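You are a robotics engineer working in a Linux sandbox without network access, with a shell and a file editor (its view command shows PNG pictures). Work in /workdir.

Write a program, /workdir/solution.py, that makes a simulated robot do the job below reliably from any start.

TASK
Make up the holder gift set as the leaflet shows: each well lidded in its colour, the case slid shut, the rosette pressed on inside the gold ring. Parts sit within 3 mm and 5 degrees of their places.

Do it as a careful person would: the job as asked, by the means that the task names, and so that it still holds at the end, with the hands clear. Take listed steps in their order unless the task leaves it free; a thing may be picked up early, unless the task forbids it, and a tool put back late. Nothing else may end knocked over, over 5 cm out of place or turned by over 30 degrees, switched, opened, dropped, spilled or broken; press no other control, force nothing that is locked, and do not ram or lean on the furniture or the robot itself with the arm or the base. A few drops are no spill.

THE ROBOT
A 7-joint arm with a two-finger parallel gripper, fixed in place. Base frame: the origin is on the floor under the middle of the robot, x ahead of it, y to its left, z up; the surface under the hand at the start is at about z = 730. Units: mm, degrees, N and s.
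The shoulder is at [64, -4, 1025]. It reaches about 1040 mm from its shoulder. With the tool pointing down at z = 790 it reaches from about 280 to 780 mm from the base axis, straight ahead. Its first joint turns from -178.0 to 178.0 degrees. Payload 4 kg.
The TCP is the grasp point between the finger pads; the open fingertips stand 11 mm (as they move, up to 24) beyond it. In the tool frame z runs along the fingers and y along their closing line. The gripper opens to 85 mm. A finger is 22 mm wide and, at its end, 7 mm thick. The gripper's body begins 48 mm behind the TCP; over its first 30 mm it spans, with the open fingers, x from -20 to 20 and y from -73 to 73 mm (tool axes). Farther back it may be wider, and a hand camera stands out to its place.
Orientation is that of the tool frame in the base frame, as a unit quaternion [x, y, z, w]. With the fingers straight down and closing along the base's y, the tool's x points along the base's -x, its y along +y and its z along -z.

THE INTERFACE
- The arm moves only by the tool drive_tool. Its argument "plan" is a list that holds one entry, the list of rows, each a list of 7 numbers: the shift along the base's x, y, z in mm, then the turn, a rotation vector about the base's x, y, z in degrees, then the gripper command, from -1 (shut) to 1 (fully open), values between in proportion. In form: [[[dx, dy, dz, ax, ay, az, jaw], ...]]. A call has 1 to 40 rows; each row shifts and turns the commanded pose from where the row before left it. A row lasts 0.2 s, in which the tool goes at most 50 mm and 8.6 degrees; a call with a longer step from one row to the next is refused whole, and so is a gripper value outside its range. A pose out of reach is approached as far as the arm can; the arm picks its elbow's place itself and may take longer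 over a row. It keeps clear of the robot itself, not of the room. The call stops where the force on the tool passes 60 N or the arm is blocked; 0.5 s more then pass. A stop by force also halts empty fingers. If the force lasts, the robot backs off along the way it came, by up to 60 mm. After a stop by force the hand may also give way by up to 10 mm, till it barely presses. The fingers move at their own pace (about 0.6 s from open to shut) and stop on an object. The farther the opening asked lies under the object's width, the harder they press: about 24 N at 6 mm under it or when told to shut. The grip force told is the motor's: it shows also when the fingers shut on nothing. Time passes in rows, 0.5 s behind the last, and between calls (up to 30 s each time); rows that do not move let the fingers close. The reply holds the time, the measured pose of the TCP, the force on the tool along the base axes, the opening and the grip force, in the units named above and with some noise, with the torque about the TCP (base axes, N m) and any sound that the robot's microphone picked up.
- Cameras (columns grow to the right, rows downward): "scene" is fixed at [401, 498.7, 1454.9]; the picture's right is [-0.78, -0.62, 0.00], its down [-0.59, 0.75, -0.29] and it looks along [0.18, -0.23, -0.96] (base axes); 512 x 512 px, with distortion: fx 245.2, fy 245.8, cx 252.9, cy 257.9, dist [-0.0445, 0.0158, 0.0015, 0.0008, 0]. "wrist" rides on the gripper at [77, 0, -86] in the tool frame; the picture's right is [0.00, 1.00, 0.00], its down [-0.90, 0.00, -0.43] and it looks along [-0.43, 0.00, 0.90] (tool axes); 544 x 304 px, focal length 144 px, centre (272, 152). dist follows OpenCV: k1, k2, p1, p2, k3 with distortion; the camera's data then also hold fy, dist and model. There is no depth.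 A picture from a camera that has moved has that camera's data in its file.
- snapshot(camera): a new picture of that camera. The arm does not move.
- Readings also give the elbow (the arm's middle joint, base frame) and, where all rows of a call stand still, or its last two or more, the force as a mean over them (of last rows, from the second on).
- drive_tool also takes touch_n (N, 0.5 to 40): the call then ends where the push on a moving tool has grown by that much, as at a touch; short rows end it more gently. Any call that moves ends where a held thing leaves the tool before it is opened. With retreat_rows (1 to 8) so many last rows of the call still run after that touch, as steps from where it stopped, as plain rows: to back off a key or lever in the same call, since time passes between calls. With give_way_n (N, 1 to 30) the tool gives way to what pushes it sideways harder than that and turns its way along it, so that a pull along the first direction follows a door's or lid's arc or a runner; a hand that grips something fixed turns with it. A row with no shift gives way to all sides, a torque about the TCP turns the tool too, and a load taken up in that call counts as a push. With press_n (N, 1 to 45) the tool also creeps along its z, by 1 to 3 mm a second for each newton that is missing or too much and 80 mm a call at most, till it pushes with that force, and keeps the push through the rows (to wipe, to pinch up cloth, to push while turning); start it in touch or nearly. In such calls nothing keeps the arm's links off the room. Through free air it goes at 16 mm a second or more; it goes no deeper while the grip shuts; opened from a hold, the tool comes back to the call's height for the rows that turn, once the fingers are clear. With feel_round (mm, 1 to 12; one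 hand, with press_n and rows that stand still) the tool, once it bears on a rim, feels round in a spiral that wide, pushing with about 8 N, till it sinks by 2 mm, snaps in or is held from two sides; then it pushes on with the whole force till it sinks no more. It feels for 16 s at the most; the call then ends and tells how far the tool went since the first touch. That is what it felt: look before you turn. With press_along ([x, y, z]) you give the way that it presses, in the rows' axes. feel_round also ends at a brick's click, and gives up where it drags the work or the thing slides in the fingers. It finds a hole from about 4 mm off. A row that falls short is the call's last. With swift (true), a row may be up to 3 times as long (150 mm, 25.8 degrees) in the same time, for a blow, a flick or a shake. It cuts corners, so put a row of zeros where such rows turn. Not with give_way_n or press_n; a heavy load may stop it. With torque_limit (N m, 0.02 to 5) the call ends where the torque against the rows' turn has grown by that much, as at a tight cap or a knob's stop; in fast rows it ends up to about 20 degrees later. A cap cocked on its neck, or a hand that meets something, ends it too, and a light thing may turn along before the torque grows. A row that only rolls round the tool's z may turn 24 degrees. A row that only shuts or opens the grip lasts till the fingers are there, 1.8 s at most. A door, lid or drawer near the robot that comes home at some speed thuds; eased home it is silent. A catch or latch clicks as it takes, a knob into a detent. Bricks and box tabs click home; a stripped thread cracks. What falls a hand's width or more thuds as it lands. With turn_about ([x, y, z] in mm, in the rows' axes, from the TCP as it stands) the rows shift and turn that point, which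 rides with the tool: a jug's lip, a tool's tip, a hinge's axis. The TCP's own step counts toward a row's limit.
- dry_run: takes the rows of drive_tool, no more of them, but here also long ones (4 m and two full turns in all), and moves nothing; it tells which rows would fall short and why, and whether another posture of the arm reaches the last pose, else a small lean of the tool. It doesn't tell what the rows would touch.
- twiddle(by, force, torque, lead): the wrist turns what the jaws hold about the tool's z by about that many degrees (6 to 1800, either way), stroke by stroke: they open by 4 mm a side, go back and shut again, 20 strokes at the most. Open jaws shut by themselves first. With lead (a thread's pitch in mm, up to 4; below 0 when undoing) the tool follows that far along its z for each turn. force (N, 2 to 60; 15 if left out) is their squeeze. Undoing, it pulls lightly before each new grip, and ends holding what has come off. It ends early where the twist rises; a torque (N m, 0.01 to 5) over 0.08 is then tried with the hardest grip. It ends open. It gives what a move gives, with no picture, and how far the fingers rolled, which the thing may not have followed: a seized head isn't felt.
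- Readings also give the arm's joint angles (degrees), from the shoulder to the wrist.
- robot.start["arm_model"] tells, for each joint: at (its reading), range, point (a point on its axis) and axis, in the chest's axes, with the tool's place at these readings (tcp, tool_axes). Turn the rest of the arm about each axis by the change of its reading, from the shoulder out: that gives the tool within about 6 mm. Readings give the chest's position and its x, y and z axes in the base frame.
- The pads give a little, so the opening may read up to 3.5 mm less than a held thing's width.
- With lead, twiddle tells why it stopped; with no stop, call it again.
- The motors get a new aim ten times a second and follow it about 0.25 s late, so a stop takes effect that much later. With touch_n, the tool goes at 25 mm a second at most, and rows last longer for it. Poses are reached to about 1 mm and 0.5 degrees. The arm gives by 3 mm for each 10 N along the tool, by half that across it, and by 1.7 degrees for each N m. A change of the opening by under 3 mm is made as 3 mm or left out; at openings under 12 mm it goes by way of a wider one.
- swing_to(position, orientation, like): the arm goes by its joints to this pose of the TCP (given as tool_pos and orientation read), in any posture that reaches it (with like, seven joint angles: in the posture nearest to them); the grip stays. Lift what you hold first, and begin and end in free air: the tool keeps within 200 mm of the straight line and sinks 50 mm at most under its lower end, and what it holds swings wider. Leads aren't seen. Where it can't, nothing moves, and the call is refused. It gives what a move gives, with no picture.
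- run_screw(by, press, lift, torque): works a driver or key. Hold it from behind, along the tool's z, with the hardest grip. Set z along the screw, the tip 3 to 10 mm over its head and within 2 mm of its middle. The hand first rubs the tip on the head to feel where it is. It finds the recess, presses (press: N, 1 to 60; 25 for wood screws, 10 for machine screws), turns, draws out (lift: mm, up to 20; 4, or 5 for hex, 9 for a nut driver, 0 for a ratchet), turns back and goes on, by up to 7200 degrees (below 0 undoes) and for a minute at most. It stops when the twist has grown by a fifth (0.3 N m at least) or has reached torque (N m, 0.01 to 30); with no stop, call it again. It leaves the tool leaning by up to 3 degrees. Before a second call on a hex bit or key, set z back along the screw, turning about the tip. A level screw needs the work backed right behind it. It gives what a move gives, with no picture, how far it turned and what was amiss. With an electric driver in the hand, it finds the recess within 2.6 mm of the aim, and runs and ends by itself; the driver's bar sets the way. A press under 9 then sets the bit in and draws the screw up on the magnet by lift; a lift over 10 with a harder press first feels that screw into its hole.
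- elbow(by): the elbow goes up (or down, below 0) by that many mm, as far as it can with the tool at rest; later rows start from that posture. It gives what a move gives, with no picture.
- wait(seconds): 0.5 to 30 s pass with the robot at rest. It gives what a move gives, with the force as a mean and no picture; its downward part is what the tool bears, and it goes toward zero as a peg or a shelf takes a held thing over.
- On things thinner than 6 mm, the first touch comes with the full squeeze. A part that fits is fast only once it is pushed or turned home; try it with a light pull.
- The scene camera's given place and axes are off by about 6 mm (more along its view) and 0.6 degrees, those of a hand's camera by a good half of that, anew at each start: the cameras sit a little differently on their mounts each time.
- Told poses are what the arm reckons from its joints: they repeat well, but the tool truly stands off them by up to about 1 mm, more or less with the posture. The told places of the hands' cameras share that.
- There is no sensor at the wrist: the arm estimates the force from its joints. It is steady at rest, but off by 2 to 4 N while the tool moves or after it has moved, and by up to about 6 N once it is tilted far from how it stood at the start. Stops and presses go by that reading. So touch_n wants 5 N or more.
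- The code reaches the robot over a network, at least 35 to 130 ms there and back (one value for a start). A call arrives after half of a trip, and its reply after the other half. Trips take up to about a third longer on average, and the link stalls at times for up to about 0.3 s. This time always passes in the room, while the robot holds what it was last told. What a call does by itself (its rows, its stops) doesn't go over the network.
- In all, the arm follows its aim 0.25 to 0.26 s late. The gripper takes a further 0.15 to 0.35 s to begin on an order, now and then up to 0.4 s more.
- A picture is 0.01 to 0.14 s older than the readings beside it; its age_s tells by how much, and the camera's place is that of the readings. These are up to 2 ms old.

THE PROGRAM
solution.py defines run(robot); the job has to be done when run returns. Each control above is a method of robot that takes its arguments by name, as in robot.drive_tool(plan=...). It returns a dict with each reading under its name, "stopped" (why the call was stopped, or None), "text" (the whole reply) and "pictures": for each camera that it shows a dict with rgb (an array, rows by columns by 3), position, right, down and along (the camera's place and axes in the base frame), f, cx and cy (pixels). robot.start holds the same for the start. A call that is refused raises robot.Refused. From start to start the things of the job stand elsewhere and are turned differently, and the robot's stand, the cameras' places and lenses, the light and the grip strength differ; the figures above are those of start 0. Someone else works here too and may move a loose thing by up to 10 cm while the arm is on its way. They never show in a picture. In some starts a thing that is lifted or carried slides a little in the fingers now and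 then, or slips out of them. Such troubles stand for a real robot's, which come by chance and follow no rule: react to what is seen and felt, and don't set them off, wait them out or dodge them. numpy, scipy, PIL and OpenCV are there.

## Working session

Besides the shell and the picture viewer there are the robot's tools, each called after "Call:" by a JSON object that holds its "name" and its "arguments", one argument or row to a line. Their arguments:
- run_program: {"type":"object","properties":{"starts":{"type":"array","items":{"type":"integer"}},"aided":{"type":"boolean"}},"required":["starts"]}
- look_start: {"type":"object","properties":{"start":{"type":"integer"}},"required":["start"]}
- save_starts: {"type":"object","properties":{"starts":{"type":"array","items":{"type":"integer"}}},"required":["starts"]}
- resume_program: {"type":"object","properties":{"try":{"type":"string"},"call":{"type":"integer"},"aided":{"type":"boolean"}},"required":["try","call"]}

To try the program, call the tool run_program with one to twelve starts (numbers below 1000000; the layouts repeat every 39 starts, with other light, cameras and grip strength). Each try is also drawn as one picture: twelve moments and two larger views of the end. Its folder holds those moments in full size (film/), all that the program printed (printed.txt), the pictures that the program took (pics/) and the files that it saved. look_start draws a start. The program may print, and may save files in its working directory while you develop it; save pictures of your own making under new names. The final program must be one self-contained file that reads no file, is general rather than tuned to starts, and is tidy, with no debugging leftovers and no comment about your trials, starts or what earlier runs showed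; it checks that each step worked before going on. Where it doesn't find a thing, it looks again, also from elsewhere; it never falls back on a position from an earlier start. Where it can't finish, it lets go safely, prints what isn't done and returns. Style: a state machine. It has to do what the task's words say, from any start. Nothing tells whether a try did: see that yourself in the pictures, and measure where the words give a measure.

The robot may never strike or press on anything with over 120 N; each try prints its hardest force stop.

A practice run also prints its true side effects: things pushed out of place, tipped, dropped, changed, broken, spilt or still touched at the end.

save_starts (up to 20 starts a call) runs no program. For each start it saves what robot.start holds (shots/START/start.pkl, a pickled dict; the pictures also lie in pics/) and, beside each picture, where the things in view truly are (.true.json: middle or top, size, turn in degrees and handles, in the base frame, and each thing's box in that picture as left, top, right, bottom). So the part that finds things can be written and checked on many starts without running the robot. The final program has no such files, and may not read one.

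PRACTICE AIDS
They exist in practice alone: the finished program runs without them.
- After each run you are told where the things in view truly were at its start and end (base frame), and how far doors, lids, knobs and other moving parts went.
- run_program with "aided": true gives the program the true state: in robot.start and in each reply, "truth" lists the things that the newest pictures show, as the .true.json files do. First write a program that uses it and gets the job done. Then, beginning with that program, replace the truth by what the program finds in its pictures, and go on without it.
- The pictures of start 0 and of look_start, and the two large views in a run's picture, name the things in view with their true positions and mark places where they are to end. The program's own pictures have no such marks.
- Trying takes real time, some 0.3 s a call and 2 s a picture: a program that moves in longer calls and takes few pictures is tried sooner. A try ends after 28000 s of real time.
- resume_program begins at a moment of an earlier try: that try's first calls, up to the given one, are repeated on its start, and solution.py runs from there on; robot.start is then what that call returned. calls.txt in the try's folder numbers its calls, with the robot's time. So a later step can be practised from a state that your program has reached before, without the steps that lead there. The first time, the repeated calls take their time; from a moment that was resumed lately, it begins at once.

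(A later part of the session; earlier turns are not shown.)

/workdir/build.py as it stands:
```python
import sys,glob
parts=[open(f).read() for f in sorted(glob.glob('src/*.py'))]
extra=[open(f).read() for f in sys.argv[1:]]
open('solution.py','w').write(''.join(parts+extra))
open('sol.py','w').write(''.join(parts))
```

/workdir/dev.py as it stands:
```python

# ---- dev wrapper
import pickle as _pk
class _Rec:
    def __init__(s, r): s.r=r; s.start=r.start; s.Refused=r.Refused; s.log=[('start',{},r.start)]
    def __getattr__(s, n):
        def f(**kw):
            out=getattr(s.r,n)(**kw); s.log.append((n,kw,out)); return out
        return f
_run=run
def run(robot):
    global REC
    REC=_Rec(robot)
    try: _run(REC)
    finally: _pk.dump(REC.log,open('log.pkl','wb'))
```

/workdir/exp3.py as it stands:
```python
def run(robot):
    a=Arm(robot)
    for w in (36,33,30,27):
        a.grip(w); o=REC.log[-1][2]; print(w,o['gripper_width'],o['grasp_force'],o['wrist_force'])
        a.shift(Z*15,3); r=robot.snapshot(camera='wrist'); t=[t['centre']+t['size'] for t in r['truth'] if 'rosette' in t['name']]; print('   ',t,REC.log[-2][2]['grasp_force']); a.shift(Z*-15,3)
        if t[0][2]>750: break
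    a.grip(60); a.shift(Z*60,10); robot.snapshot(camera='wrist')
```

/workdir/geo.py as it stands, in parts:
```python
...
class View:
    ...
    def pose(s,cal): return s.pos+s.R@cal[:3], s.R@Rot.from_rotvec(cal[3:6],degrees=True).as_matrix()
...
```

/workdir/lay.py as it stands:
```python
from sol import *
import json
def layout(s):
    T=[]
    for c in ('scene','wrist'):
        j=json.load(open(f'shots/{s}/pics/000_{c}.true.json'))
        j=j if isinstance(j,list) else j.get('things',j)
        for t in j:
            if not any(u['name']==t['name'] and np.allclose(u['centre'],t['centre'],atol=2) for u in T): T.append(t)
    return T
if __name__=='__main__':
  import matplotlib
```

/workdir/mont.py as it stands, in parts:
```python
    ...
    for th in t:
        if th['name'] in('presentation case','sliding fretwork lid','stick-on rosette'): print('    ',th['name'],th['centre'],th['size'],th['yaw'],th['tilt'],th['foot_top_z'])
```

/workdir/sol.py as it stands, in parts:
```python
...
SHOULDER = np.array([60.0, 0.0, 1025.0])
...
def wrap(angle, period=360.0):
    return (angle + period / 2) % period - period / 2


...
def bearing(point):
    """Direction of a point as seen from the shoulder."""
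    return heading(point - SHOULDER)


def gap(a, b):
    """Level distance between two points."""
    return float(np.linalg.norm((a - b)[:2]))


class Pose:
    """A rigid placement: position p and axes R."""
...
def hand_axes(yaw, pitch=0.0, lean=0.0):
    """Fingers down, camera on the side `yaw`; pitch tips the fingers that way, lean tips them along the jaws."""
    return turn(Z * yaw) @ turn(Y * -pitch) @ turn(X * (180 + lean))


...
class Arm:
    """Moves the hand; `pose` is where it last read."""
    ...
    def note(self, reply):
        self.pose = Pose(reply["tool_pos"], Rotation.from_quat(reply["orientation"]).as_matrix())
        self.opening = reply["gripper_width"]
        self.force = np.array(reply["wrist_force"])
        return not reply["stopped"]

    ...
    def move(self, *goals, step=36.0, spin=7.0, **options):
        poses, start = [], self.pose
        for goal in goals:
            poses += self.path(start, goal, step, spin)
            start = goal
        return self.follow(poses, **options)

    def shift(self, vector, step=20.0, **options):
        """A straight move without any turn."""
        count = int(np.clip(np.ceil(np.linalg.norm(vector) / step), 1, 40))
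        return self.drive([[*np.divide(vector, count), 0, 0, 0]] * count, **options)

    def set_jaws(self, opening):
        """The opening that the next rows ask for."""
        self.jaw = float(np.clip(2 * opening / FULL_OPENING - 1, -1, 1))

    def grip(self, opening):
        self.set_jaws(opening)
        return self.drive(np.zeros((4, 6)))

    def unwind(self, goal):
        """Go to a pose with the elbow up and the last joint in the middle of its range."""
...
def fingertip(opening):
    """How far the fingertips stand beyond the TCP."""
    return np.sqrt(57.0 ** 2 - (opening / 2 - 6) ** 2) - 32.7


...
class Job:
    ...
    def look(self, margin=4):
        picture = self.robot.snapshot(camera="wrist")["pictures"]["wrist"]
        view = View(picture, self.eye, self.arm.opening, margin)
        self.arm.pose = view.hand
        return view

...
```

```bash
cd /workdir; cat > exp4.py <<'E'

def run(robot):
    np.set_printoptions(suppress=True,precision=1)
    a=Arm(robot); a.grip(48)
    c=np.array([335.3,498.2,730.]); yaw0=67.5
    def rep(tag):
        o=[l for l in REC.log if l[0]!='snapshot'][-1][2]; r=robot.snapshot(camera='wrist'); t=[t for t in r['truth'] if 'rosette' in t['name']][0]
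        if tag: print(tag,o['t'],'tip',round(a.pose.p[2]-fingertip(a.opening)-730,1),o['gripper_width'],o['grasp_force'],o['wrist_force'],(o['stopped'] or '')[:30],t['centre'],t['foot_top_z'],t['yaw'],t['tilt'],[l for l in o['text'].split('\n') if 'sound' in l or 'heard' in l])
        return t,o
    a.move(Pose(c+Z*(2.5+fingertip(35)),hand_axes(yaw0)),step=3)
    a.grip(33); rep('grip')
    a.shift(Z*90,45); t,o=rep('up')
    a.note(robot.wait(seconds=5)); t,o=rep('wait')
    if t['foot_top_z'][0]>733: a.shift(Z*-(t['foot_top_z'][0]-730.5),5)
    a.grip(50); a.shift(Z*40)
E
python3 build.py exp4.py dev.py
```

```text
(no output)
```

Call:
{"name": "resume_program", "arguments": {
  "try": "010_start13",
  "call": 55,
  "aided": true
}}

```text
start 13: the program ran to its end; ended at 96 s after 10 calls; force stops 0; side effects: none; picture: runs/029_start13/film.png
truly, at the start (base frame, mm): waxed holder block middle [264.0, 434.0, 746.0], turned 52.0 degrees; waxed holder block middle [296.0, 343.0, 746.0], turned 52.0 degrees; waxed holder block middle [386.0, 642.0, 746.0], turned 79.0 degrees; knobbed lid middle [355.0, 283.0, 743.0], turned -148.0 degrees; knobbed lid middle [388.0, 449.0, 743.0], turned 42.0 degrees; knobbed lid middle [485.0, 211.0, 743.0], turned -70.0 degrees; knobbed lid middle [186.0, 514.0, 743.0], turned 50.0 degrees; knobbed lid middle [469.0, 571.0, 743.0], turned 27.0 degrees; knobbed lid middle [753.0, 253.0, 743.0], turned -7.0 degrees; sliding fretwork lid middle [612.0, 33.0, 752.0], turned -45.0 degrees; stick-on rosette middle [335.0, 498.0, 740.0], turned -45.0 degrees; wooden collar middle [100.0, 554.0, 754.0], turned -49.0 degrees; presentation case middle [525.0, 356.0, 766.0], turned -45.0 degrees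; narrow ribbon reel middle [59.0, 595.0, 763.0], turned 130.0 degrees
truly, at the end (base frame, mm): waxed holder block middle [264.0, 434.0, 746.0], turned 52.0 degrees; waxed holder block middle [296.0, 343.0, 746.0], turned 52.0 degrees; waxed holder block middle [386.0, 642.0, 746.0], turned 79.0 degrees; knobbed lid middle [355.0, 283.0, 743.0], turned -148.0 degrees; knobbed lid middle [388.0, 449.0, 743.0], turned 42.0 degrees; knobbed lid middle [485.0, 211.0, 743.0], turned -70.0 degrees; knobbed lid middle [186.0, 514.0, 743.0], turned 50.0 degrees; knobbed lid middle [469.0, 571.0, 743.0], turned 27.0 degrees; knobbed lid middle [753.0, 253.0, 743.0], turned -7.0 degrees; sliding fretwork lid middle [612.0, 33.0, 752.0], turned -45.0 degrees; stick-on rosette middle [335.0, 498.0, 740.0], turned -45.0 degrees; presentation case middle [525.0, 356.0, 766.0], turned -45.0 degrees; wooden collar middle [100.0, 554.0, 754.0], turned -49.0 degrees; narrow ribbon reel middle [59.0, 595.0, 763.0], turned 130.0 degrees; narrow ribbon reel middle [18.0, 636.0, 763.0], turned 130.0 degrees; leaflet middle [739.0, 529.0, 863.0], turned -48.0 degrees
grip 86.9 tip 3.4 35.2 4.5 [0.2, -1.3, 1.8]  [335.0, 498.0, 740.0] [730.0, 751.0] -45.0 0 []
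up 87.9 tip 90.0 33.2 0.0 [1.5, -0.8, 1.0] stopped in row 2: the held thi [335.0, 498.0, 740.0] [730.0, 751.0] -45.0 0 []
wait 93.6 tip 90.0 33.2 0.0 [1.6, -0.8, 1.2]  [335.0, 498.0, 740.0] [730.0, 751.0] -45.0 0 []
```

```bash
cd /workdir; cat > exp4.py <<'E'

def run(robot):
    np.set_printoptions(suppress=True,precision=1)
    a=Arm(robot); a.grip(46)
    c=np.array([335.3,498.2,730.]); yaw0=67.5
    def rep(tag):
        o=[l for l in REC.log if l[0]!='snapshot'][-1][2]; r=robot.snapshot(camera='wrist'); t=[t for t in r['truth'] if 'rosette' in t['name']][0]
        if tag: print(tag,o['t'],'tip',round(a.pose.p[2]-fingertip(a.opening)-730,1),o['gripper_width'],o['grasp_force'],o['wrist_force'],(o['stopped'] or '')[:30],t['centre'],t['foot_top_z'],t['yaw'],t['tilt'])
        return t
    def nudge(sign,tag=''):
        a.move(Pose(c+Z*(4+fingertip(46)),hand_axes(yaw0)),step=3); s=sign*a.pose.R[:,1]; a.shift(s*3); out=[]
        for k in range(9):
            a.shift(s*0.9,1); out.append('%.1f:%.1f'%((a.pose.p-c)@s,a.force@s))
        print('nudge',tag,*out); c[:2]=rep('')['centre'][:2]
    for k in range(5): nudge((-1)**k)
    for k in range(4):
        a.move(Pose(c+Z*(3+fingertip(46)),hand_axes(yaw0)),step=3); a.grip(33); a.grip(46); nudge((-1)**(k+1),'gripped')
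    for k in range(2):
        a.shift(Z*30); a.grip(0); a.move(Pose(c+Z*(24+fingertip(0)),hand_axes(yaw0)),step=3); a.shift(Z*-8,0.5,touch_n=5); rep('pressed'); robot.wait(seconds=2); a.shift(Z*10); a.grip(46); nudge((-1)**(k+1),'pressed')
    a.grip(50); a.shift(Z*40)
E
python3 build.py exp4.py dev.py
```

```text
(no output)
```

Call:
{"name": "resume_program", "arguments": {
  "try": "010_start13",
  "call": 55,
  "aided": true
}}

```text
start 13: the program ran to its end; ended at 234 s after 163 calls; force stops 0; side effects: none; picture: runs/030_start13/film.png
truly, at the start (base frame, mm): waxed holder block middle [264.0, 434.0, 746.0], turned 52.0 degrees; waxed holder block middle [296.0, 343.0, 746.0], turned 52.0 degrees; waxed holder block middle [386.0, 642.0, 746.0], turned 79.0 degrees; knobbed lid middle [355.0, 283.0, 743.0], turned -148.0 degrees; knobbed lid middle [388.0, 449.0, 743.0], turned 42.0 degrees; knobbed lid middle [485.0, 211.0, 743.0], turned -70.0 degrees; knobbed lid middle [186.0, 514.0, 743.0], turned 50.0 degrees; knobbed lid middle [469.0, 571.0, 743.0], turned 27.0 degrees; knobbed lid middle [753.0, 253.0, 743.0], turned -7.0 degrees; sliding fretwork lid middle [612.0, 33.0, 752.0], turned -45.0 degrees; stick-on rosette middle [335.0, 498.0, 740.0], turned -45.0 degrees; wooden collar middle [100.0, 554.0, 754.0], turned -49.0 degrees; presentation case middle [525.0, 356.0, 766.0], turned -45.0 degrees; narrow ribbon reel middle [59.0, 595.0, 763.0], turned 130.0 degrees
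truly, at the end (base frame, mm): waxed holder block middle [264.0, 434.0, 746.0], turned 52.0 degrees; waxed holder block middle [296.0, 343.0, 746.0], turned 52.0 degrees; waxed holder block middle [386.0, 642.0, 746.0], turned 79.0 degrees; knobbed lid middle [388.0, 449.0, 743.0], turned 42.0 degrees; knobbed lid middle [485.0, 211.0, 743.0], turned -70.0 degrees; knobbed lid middle [186.0, 514.0, 743.0], turned 50.0 degrees; knobbed lid middle [469.0, 571.0, 743.0], turned 27.0 degrees; knobbed lid middle [753.0, 253.0, 743.0], turned -7.0 degrees; sliding fretwork lid middle [612.0, 33.0, 752.0], turned -45.0 degrees; stick-on rosette middle [297.0, 513.0, 740.0], turned -45.0 degrees; presentation case middle [525.0, 356.0, 766.0], turned -45.0 degrees; wooden collar middle [100.0, 554.0, 754.0], turned -49.0 degrees; narrow ribbon reel middle [59.0, 595.0, 763.0], turned 130.0 degrees; narrow ribbon reel middle [18.0, 636.0, 763.0], turned 130.0 degrees; leaflet middle [739.0, 529.0, 863.0], turned -48.0 degrees; narrow ribbon reel middle [-23.0, 677.0, 763.0], turned 130.0 degrees
nudge  4.2:-0.4 5.2:-0.5 5.1:-0.5 5.6:-1.1 6.1:-2.3 6.5:-3.6 6.6:-3.7 6.8:-5.0 10.8:-0.2
nudge  4.2:-1.7 5.0:-1.8 4.9:-1.8 6.5:-1.1 7.5:-1.1 8.4:-1.5 9.4:-1.1 9.4:-1.0 10.4:-1.5
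nudge  3.6:-0.6 3.6:-0.4 5.3:-1.7 6.4:-1.9 6.2:-2.1 7.3:-0.8 8.4:-0.8 9.6:-0.4 10.6:-0.2
nudge  4.2:-0.5 5.2:-0.3 6.2:-0.4 6.1:-0.4 7.0:-1.2 7.2:-2.4 10.1:-0.1 10.6:0.3 10.5:0.4
nudge  3.3:-1.8 4.4:-2.8 5.1:-2.1 5.2:-2.2 6.6:-2.5 7.5:-2.5 8.8:-3.0 10.0:-1.5 9.7:-1.5
nudge gripped 4.2:1.1 4.6:0.7 4.8:-0.6 5.1:-1.7 8.1:-1.1 8.5:-0.6 8.5:-0.7 9.6:-0.2 10.6:-0.2
nudge gripped 3.9:1.0 5.2:0.1 5.1:-0.1 6.1:0.2 6.7:-1.2 6.9:-2.5 8.2:-0.3 10.2:-1.3 10.8:-0.6
nudge gripped 4.2:-2.2 5.2:-1.8 5.5:-3.1 5.7:-4.2 8.1:0.1 9.0:-0.1 9.8:-0.3 10.2:0.4 11.4:-0.7
nudge gripped 3.7:-0.9 5.0:-1.1 5.8:-0.9 5.8:-1.1 6.0:-1.9 6.4:-2.9 9.1:0.4 9.9:0.3 11.3:-0.2
pressed 190.3 tip 20.8 0.0 15.6 [-1.8, -1.3, 1.5] stopped in row 13: the force o [340.0, 496.0, 740.0] [730.0, 751.0] -45.0 0
nudge pressed 4.4:-1.4 5.4:-1.5 5.3:-0.9 5.7:-2.1 6.0:-3.9 6.1:-4.3 9.9:-1.4 10.8:-1.7 10.6:-1.8
pressed 213.9 tip 20.6 0.0 16.3 [-0.2, -0.3, 0.8] stopped in row 14: the force o [335.0, 498.0, 740.0] [730.0, 751.0] -45.0 0
nudge pressed 1.2:-5.0 2.0:-5.1 2.1:-5.5 2.6:-6.2 2.8:-6.1 4.0:-6.6 4.5:-6.7 5.3:-6.3 6.2:-6.9
```

```bash
cd /workdir; python3 -c "
from lay import *
for s in range(39):
    T=layout(s); r=[t for t in T if 'rosette' in t['name']][0]
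    print(s,r['centre'][:2],r['yaw'],round(gap(np.array(r['centre']),SHOULDER)),round(min(gap(np.array(t['centre']),np.array(r['centre'])) for t in T if t is not r)),end=' | ')"
cat > exp4.py <<'E'

def run(robot):
    np.set_printoptions(suppress=True,precision=1)
    a=Arm(robot); a.set_jaws(48)
    t=[t for t in robot.start['truth'] if 'rosette' in t['name']][0]
    c=np.array([*t['centre'][:2],730.]); b=bearing(c); yaw0=b+wrap(t['yaw']+22.5-b,45)
    def rep(tag):
        o=[l for l in REC.log if l[0]!='snapshot'][-1][2]; r=robot.snapshot(camera='wrist'); t=[t for t in r['truth'] if 'rosette' in t['name']][0]
        if tag: print(tag,'tip',round(a.pose.p[2]-fingertip(a.opening)-730,1),o['gripper_width'],o['grasp_force'],o['wrist_force'],(o['stopped'] or '')[:30],t['centre'],t['foot_top_z'],t['yaw'],t['tilt'])
        return t,o
    a.unwind(Pose(c+Z*200,hand_axes(yaw0)))
    a.move(Pose(c+Z*60,hand_axes(yaw0)))
    for w in (34.5,33):
        a.grip(48)
        a.move(Pose(c+Z*(2.5+fingertip(35)),hand_axes(yaw0)),step=5)
        a.grip(w); rep('grip')
        a.shift(Z*15,3); t,o=rep('up')
        if t['foot_top_z'][0]>733: 
            a.note(robot.wait(seconds=5)); t,o=rep('wait'); a.shift(Z*-(t['foot_top_z'][0]-730.5),5)
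    a.grip(50); a.shift(Z*40)
E
python3 build.py exp4.py dev.py
```

```text
0 [212.0, 541.0] 119.0 562 134 | 1 [164.0, 426.0] -107.0 439 172 | 2 [324.0, 579.0] 131.0 636 143 | 3 [380.0, 652.0] -43.0 726 138 | 4 [361.0, 513.0] 78.0 595 133 | 5 [320.0, 280.0] -68.0 382 90 | 6 [296.0, 374.0] -124.0 442 104 | 7 [538.0, 561.0] 142.0 737 194 | 8 [393.0, 484.0] 42.0 587 96 | 9 [335.0, 577.0] 135.0 639 121 | 10 [348.0, 368.0] -146.0 467 97 | 11 [418.0, 429.0] 100.0 559 77 | 12 [361.0, 623.0] -101.0 692 110 | 13 [335.0, 498.0] -45.0 569 72 | 14 [282.0, 413.0] -132.0 469 110 | 15 [385.0, 510.0] -108.0 605 95 | 16 [354.0, 341.0] 130.0 450 92 | 17 [408.0, 381.0] -133.0 516 109 | 18 [342.0, 581.0] -25.0 646 94 | 19 [557.0, 545.0] 22.0 738 153 | 20 [331.0, 576.0] -62.0 637 90 | 21 [348.0, 419.0] 14.0 508 81 | 22 [201.0, 521.0] 164.0 540 111 | 23 [396.0, 618.0] 33.0 703 94 | 24 [373.0, 705.0] -169.0 771 153 | 25 [281.0, 240.0] 37.0 326 111 | 26 [406.0, 425.0] -26.0 548 149 | 27 [475.0, 679.0] 81.0 796 129 | 28 [314.0, 549.0] -126.0 605 134 | 29 [478.0, 499.0] 19.0 651 118 | 30 [387.0, 433.0] 47.0 543 89 | 31 [457.0, 592.0] -167.0 713 210 | 32 [338.0, 545.0] -26.0 612 87 | 33 [512.0, 394.0] -111.0 600 128 | 34 [584.0, 526.0] -172.0 742 166 | 35 [531.0, 535.0] -35.0 713 151 | 36 [582.0, 683.0] 78.0 860 209 | 37 [431.0, 501.0] -17.0 623 101 | 38 [397.0, 435.0] 175.0 550 127 | 
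```

Call:
{"name": "run_program", "arguments": {
  "starts": [0,4,26],
  "aided": true
}}

```text
start 0: the program ran to its end; ended at 25 s after 16 calls; force stops 0; side effects: none; picture: runs/031_start0/film.png
truly, at the start (base frame, mm): waxed holder block middle [269.0, 385.0, 746.0], turned 146.0 degrees; waxed holder block middle [337.0, 441.0, 746.0], turned -63.0 degrees; waxed holder block middle [385.0, 333.0, 746.0], turned 45.0 degrees; knobbed lid middle [370.0, 225.0, 743.0], turned -47.0 degrees; knobbed lid middle [425.0, 268.0, 743.0], turned -69.0 degrees; knobbed lid middle [493.0, 178.0, 743.0], turned -51.0 degrees; knobbed lid middle [346.0, 550.0, 743.0], turned 76.0 degrees; knobbed lid middle [490.0, 302.0, 743.0], turned 153.0 degrees; knobbed lid middle [532.0, 249.0, 743.0], turned -58.0 degrees; sliding fretwork lid middle [681.0, 110.0, 747.0], turned -176.0 degrees; stick-on rosette middle [212.0, 541.0, 740.0], turned 119.0 degrees; presentation case middle [561.0, 391.0, 766.0], turned -45.0 degrees
truly, at the end (base frame, mm): waxed holder block middle [269.0, 385.0, 746.0], turned 146.0 degrees; waxed holder block middle [337.0, 441.0, 746.0], turned -63.0 degrees; waxed holder block middle [385.0, 333.0, 746.0], turned 45.0 degrees; knobbed lid middle [370.0, 225.0, 743.0], turned -47.0 degrees; knobbed lid middle [425.0, 268.0, 743.0], turned -69.0 degrees; knobbed lid middle [493.0, 178.0, 743.0], turned -51.0 degrees; knobbed lid middle [346.0, 550.0, 743.0], turned 76.0 degrees; knobbed lid middle [490.0, 302.0, 743.0], turned 153.0 degrees; knobbed lid middle [532.0, 249.0, 743.0], turned -58.0 degrees; sliding fretwork lid middle [681.0, 110.0, 747.0], turned -176.0 degrees; stick-on rosette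 middle [212.0, 541.0, 740.0], turned 119.0 degrees; wooden collar middle [136.0, 590.0, 754.0], turned -49.0 degrees; narrow ribbon reel middle [95.0, 631.0, 763.0], turned 130.0 degrees; narrow ribbon reel middle [54.0, 672.0, 763.0], turned 130.0 degrees; narrow ribbon reel middle [13.0, 713.0, 763.0], turned 130.0 degrees; presentation case middle [561.0, 391.0, 766.0], turned -45.0 degrees
grip tip 2.9 36.5 3.9 [-2.9, 1.4, 1.3]  [212.0, 541.0, 740.0] [730.0, 751.0] 119.0 0
up tip 11.0 33.9 0.0 [-0.6, 0.2, -1.3] stopped in row 4: the held thi [215.0, 540.0, 740.0] [730.0, 751.0] 119.0 0
grip tip 3.5 34.8 5.8 [2.5, -0.3, 2.1]  [215.0, 541.0, 740.0] [730.0, 751.0] 119.0 0
up tip 11.0 32.8 0.0 [-0.7, 0.0, -0.7] stopped in row 3: the held thi [212.0, 541.0, 740.0] [730.0, 751.0] 119.0 0

start 4: the program ran to its end; ended at 23 s after 16 calls; force stops 0; side effects: none; picture: runs/031_start4/film.png
truly, at the start (base frame, mm): waxed holder block middle [181.0, 561.0, 746.0], turned 13.0 degrees; waxed holder block middle [200.0, 300.0, 746.0], turned 72.0 degrees; waxed holder block middle [274.0, 250.0, 746.0], turned 37.0 degrees; knobbed lid middle [595.0, 152.0, 743.0], turned 99.0 degrees; knobbed lid middle [448.0, 13.0, 743.0], turned 126.0 degrees; knobbed lid middle [393.0, 146.0, 743.0], turned -32.0 degrees; knobbed lid middle [377.0, 243.0, 743.0], turned -17.0 degrees; knobbed lid middle [272.0, 414.0, 743.0], turned -55.0 degrees; knobbed lid middle [484.0, 124.0, 743.0], turned -56.0 degrees; sliding fretwork lid middle [626.0, -68.0, 753.0], turned 137.0 degrees; stick-on rosette middle [361.0, 513.0, 740.0], turned 78.0 degrees; wooden collar middle [65.0, 519.0, 754.0], turned -49.0 degrees; narrow ribbon reel middle [24.0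, 560.0, 763.0], turned 130.0 degrees; narrow ribbon reel middle [-17.0, 601.0, 763.0], turned 130.0 degrees; narrow ribbon reel middle [-58.0, 642.0, 763.0], turned 130.0 degrees
truly, at the end (base frame, mm): waxed holder block middle [181.0, 561.0, 746.0], turned 13.0 degrees; waxed holder block middle [200.0, 300.0, 746.0], turned 72.0 degrees; waxed holder block middle [274.0, 250.0, 746.0], turned 37.0 degrees; knobbed lid middle [595.0, 152.0, 743.0], turned 99.0 degrees; knobbed lid middle [448.0, 13.0, 743.0], turned 126.0 degrees; knobbed lid middle [393.0, 146.0, 743.0], turned -32.0 degrees; knobbed lid middle [377.0, 243.0, 743.0], turned -17.0 degrees; knobbed lid middle [272.0, 414.0, 743.0], turned -55.0 degrees; knobbed lid middle [484.0, 124.0, 743.0], turned -56.0 degrees; sliding fretwork lid middle [626.0, -68.0, 753.0], turned 137.0 degrees; stick-on rosette middle [361.0, 513.0, 740.0], turned 78.0 degrees; presentation case middle [490.0, 320.0, 766.0], turned -45.0 degrees; wooden collar middle [65.0, 519.0, 754.0], turned -49.0 degrees; narrow ribbon reel middle [24.0, 560.0, 763.0], turned 130.0 degrees; leaflet middle [723.0, 492.0, 863.0], turned -48.0 degrees; narrow ribbon reel middle [-17.0, 601.0, 763.0], turned 130.0 degrees
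grip tip 2.6 36.0 3.0 [1.9, -1.3, 0.7]  [361.0, 513.0, 740.0] [730.0, 751.0] 78.0 0
up tip 10.5 34.3 0.0 [1.9, -1.2, -0.4] stopped in row 3: the held thi [361.0, 513.0, 740.0] [730.0, 751.0] 78.0 0
grip tip 2.2 34.7 4.7 [1.5, -0.3, 0.0]  [361.0, 513.0, 740.0] [730.0, 751.0] 78.0 0
up tip 12.4 32.0 0.0 [1.5, 0.3, -0.5] stopped in row 4: the held thi [361.0, 513.0, 740.0] [730.0, 751.0] 78.0 0

start 26: the program ran to its end; ended at 27 s after 16 calls; force stops 0; side effects: set rosette broken; picture: runs/031_start26/film.png
truly, at the start (base frame, mm): waxed holder block middle [460.0, 591.0, 746.0], turned 90.0 degrees; waxed holder block middle [298.0, 287.0, 746.0], turned 48.0 degrees; waxed holder block middle [397.0, 235.0, 746.0], turned 116.0 degrees; knobbed lid middle [355.0, 171.0, 743.0], turned 42.0 degrees; knobbed lid middle [553.0, 126.0, 743.0], turned -37.0 degrees; knobbed lid middle [481.0, 102.0, 743.0], turned -73.0 degrees; knobbed lid middle [258.0, 408.0, 743.0], turned 24.0 degrees; knobbed lid middle [716.0, 180.0, 743.0], turned 64.0 degrees; knobbed lid middle [524.0, 216.0, 743.0], turned -45.0 degrees; sliding fretwork lid middle [648.0, -3.0, 752.0], turned -45.0 degrees; stick-on rosette middle [406.0, 425.0, 740.0], turned -26.0 degrees; presentation case middle [561.0, 320.0, 766.0], turned -45.0 degrees; leaflet middle [766.0, 423.0, 863.0], turned -40.0 degrees
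truly, at the end (base frame, mm): waxed holder block middle [460.0, 591.0, 746.0], turned 90.0 degrees; waxed holder block middle [298.0, 287.0, 746.0], turned 48.0 degrees; waxed holder block middle [397.0, 235.0, 746.0], turned 116.0 degrees; knobbed lid middle [355.0, 171.0, 743.0], turned 42.0 degrees; knobbed lid middle [553.0, 126.0, 743.0], turned -37.0 degrees; knobbed lid middle [481.0, 102.0, 743.0], turned -73.0 degrees; knobbed lid middle [258.0, 408.0, 743.0], turned 24.0 degrees; knobbed lid middle [716.0, 180.0, 743.0], turned 64.0 degrees; knobbed lid middle [524.0, 216.0, 743.0], turned -45.0 degrees; sliding fretwork lid middle [648.0, -3.0, 752.0], turned -45.0 degrees; stick-on rosette middle [406.0, 426.0, 740.0], turned -26.0 degrees; presentation case middle [561.0, 320.0, 766.0], turned -45.0 degrees; wooden collar middle [136.0, 519.0, 754.0], turned -49.0 degrees; narrow ribbon reel middle [95.0, 560.0, 763.0], turned 130.0 degrees; leaflet middle [766.0, 423.0, 863.0], turned -40.0 degrees; narrow ribbon reel middle [54.0, 601.0, 763.0], turned 130.0 degrees
grip tip 3.4 35.5 4.1 [0.7, 0.4, 4.0]  [406.0, 426.0, 740.0] [730.0, 751.0] -26.0 0
up tip 10.5 34.0 0.1 [0.0, 0.0, 2.0] stopped in row 3: the held thi [406.0, 426.0, 740.0] [730.0, 751.0] -26.0 0
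grip tip 2.4 33.6 0.8 [-0.1, 0.3, 2.7] stopped in row 4: the held thi [406.0, 426.0, 740.0] [730.0, 751.0] -26.0 0
up tip 17.5 33.2 0.1 [-0.4, 1.4, 1.7]  [406.0, 426.0, 740.0] [730.0, 751.0] -26.0 0
```

```bash
cd /workdir; cat > exp4.py <<'E'

def run(robot):
    np.set_printoptions(suppress=True,precision=1)
    a=Arm(robot); a.grip(48)
    c=np.array([335.3,498.2,730.])
    def rep(tag):
        o=[l for l in REC.log if l[0]!='snapshot'][-1][2]; r=robot.snapshot(camera='wrist'); t=[t for t in r['truth'] if 'rosette' in t['name']][0]
        if tag: print(tag,'tip',round(a.pose.p[2]-fingertip(a.opening)-730,1),o['gripper_width'],o['grasp_force'],o['wrist_force'],(o['stopped'] or '')[:20],t['centre'],t['size'],t['foot_top_z'],t['yaw'])
        return t,o
    def attempt(yaw,h,w):
        a.grip(48); a.move(Pose(c+Z*(h+fingertip(w)),hand_axes(yaw)),step=5)
        a.grip(w); rep('grip %s %s'%(yaw,w)); a.shift(Z*12,4); t,o=rep('  up')
        if t['foot_top_z'][0]>733: a.shift(Z*-(t['foot_top_z'][0]-730.5),3)
        c[:2]=t['centre'][:2]
    attempt(67.5,2.5,26)
    for w in (31,29,27): attempt(67.5,2.5,w)
    attempt(67.5,12,22)
    for w in (36,33): attempt(-22.5,2.5,w)
    a.grip(50); a.shift(Z*40); rep('')
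E
python3 build.py exp4.py dev.py
```

```text
(no output)
```

Call:
{"name": "resume_program", "arguments": {
  "try": "010_start13",
  "call": 55,
  "aided": true
}}

```text
start 13: the program ran to its end; ended at 136 s after 50 calls; force stops 0; side effects: set rosette broken; picture: runs/032_start13/film.png
truly, at the start (base frame, mm): waxed holder block middle [264.0, 434.0, 746.0], turned 52.0 degrees; waxed holder block middle [296.0, 343.0, 746.0], turned 52.0 degrees; waxed holder block middle [386.0, 642.0, 746.0], turned 79.0 degrees; knobbed lid middle [355.0, 283.0, 743.0], turned -148.0 degrees; knobbed lid middle [388.0, 449.0, 743.0], turned 42.0 degrees; knobbed lid middle [485.0, 211.0, 743.0], turned -70.0 degrees; knobbed lid middle [186.0, 514.0, 743.0], turned 50.0 degrees; knobbed lid middle [469.0, 571.0, 743.0], turned 27.0 degrees; knobbed lid middle [753.0, 253.0, 743.0], turned -7.0 degrees; sliding fretwork lid middle [612.0, 33.0, 752.0], turned -45.0 degrees; stick-on rosette middle [335.0, 498.0, 740.0], turned -45.0 degrees; wooden collar middle [100.0, 554.0, 754.0], turned -49.0 degrees; presentation case middle [525.0, 356.0, 766.0], turned -45.0 degrees; narrow ribbon reel middle [59.0, 595.0, 763.0], turned 130.0 degrees
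truly, at the end (base frame, mm): waxed holder block middle [264.0, 434.0, 746.0], turned 52.0 degrees; waxed holder block middle [296.0, 343.0, 746.0], turned 52.0 degrees; waxed holder block middle [386.0, 642.0, 746.0], turned 79.0 degrees; knobbed lid middle [355.0, 283.0, 743.0], turned -148.0 degrees; knobbed lid middle [388.0, 449.0, 743.0], turned 42.0 degrees; knobbed lid middle [485.0, 211.0, 743.0], turned -70.0 degrees; knobbed lid middle [186.0, 514.0, 743.0], turned 50.0 degrees; knobbed lid middle [469.0, 571.0, 743.0], turned 27.0 degrees; knobbed lid middle [753.0, 253.0, 743.0], turned -7.0 degrees; sliding fretwork lid middle [612.0, 33.0, 752.0], turned -45.0 degrees; stick-on rosette middle [335.0, 499.0, 740.0], turned -45.0 degrees; presentation case middle [525.0, 356.0, 766.0], turned -45.0 degrees; wooden collar middle [100.0, 554.0, 754.0], turned -49.0 degrees; narrow ribbon reel middle [59.0, 595.0, 763.0], turned 130.0 degrees; narrow ribbon reel middle [18.0, 636.0, 763.0], turned 130.0 degrees; leaflet middle [739.0, 529.0, 863.0], turned -48.0 degrees
grip 67.5 26 tip 4.0 29.2 6.8 [0.9, -0.7, 1.4]  [335.0, 498.0, 740.0] [44.0, 44.0, 21.0] [730.0, 751.0] -45.0
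  up tip 14.5 28.5 4.9 [-0.2, 0.3, -1.2]  [335.0, 498.0, 750.0] [44.0, 44.0, 21.0] [739.0, 760.0] -45.0
grip 67.5 31 tip 2.7 31.5 1.3 [2.1, -2.4, 3.1]  [335.0, 498.0, 740.0] [44.0, 44.0, 21.0] [730.0, 751.0] -45.0
  up tip 14.2 31.2 0.1 [1.5, -1.4, -2.1]  [335.0, 498.0, 740.0] [44.0, 44.0, 21.0] [730.0, 751.0] -45.0
grip 67.5 29 tip 3.3 30.5 2.0 [1.0, -0.8, 1.1]  [335.0, 498.0, 740.0] [44.0, 44.0, 21.0] [730.0, 751.0] -45.0
  up tip 14.7 30.0 1.5 [0.5, -0.1, -0.5]  [335.0, 499.0, 752.0] [44.0, 44.0, 21.0] [741.0, 762.0] -45.0
grip 67.5 27 tip 2.7 30.0 6.8 [0.5, -0.6, 1.7]  [335.0, 499.0, 740.0] [44.0, 44.0, 21.0] [730.0, 751.0] -45.0
  up tip 14.8 30.0 6.7 [-0.4, -0.6, -1.6]  [335.0, 498.0, 753.0] [44.0, 44.0, 21.0] [742.0, 763.0] -45.0
grip 67.5 22 tip 12.4 24.0 3.0 [-1.5, -2.2, -0.1]  [334.0, 499.0, 740.0] [44.0, 44.0, 21.0] [730.0, 751.0] -45.0
  up tip 24.4 23.2 3.2 [-1.6, -0.8, 0.8]  [334.0, 499.0, 751.0] [44.0, 44.0, 21.0] [741.0, 762.0] -45.0
grip -22.5 36 tip 2.5 36.8 1.6 [-0.5, -1.8, 1.0]  [335.0, 499.0, 740.0] [44.0, 44.0, 21.0] [730.0, 751.0] -45.0
  up tip 14.4 36.0 0.1 [0.0, -1.2, -0.4]  [335.0, 499.0, 740.0] [44.0, 44.0, 21.0] [730.0, 751.0] -45.0
grip -22.5 33 tip 3.0 35.5 5.6 [-0.2, -3.1, 3.7]  [335.0, 499.0, 740.0] [44.0, 44.0, 21.0] [730.0, 751.0] -45.0
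  up tip 14.7 32.8 0.0 [-0.7, -2.4, -0.3] stopped in row 3: th [335.0, 499.0, 740.0] [44.0, 44.0, 21.0] [730.0, 751.0] -45.0
```

```bash
cd /workdir && ls && wc -l src/*.py
```

```text
build.py
cols.py
dev.py
dv.py
exp1.py
exp2.py
exp3.py
exp4.py
fit1.pkl
fit1.py
fit2.pkl
fit2.py
geo.py
lay.py
leaf.py
lib0.py
mont.py
pics
rp.py
runs
shots
sol.py
solution.py
src
start0
t1.py
t2.py
t3.py
t4.py
t5.py
t6.py
t7.py
t8.py
view
vw.py
   34 src/a_head.py
   92 src/b_geom.py
   85 src/c_arm.py
  198 src/d_shapes.py
  192 src/e_sight.py
  164 src/f_find.py
  136 src/g_plan.py
  287 src/h_job.py
 1188 total
```

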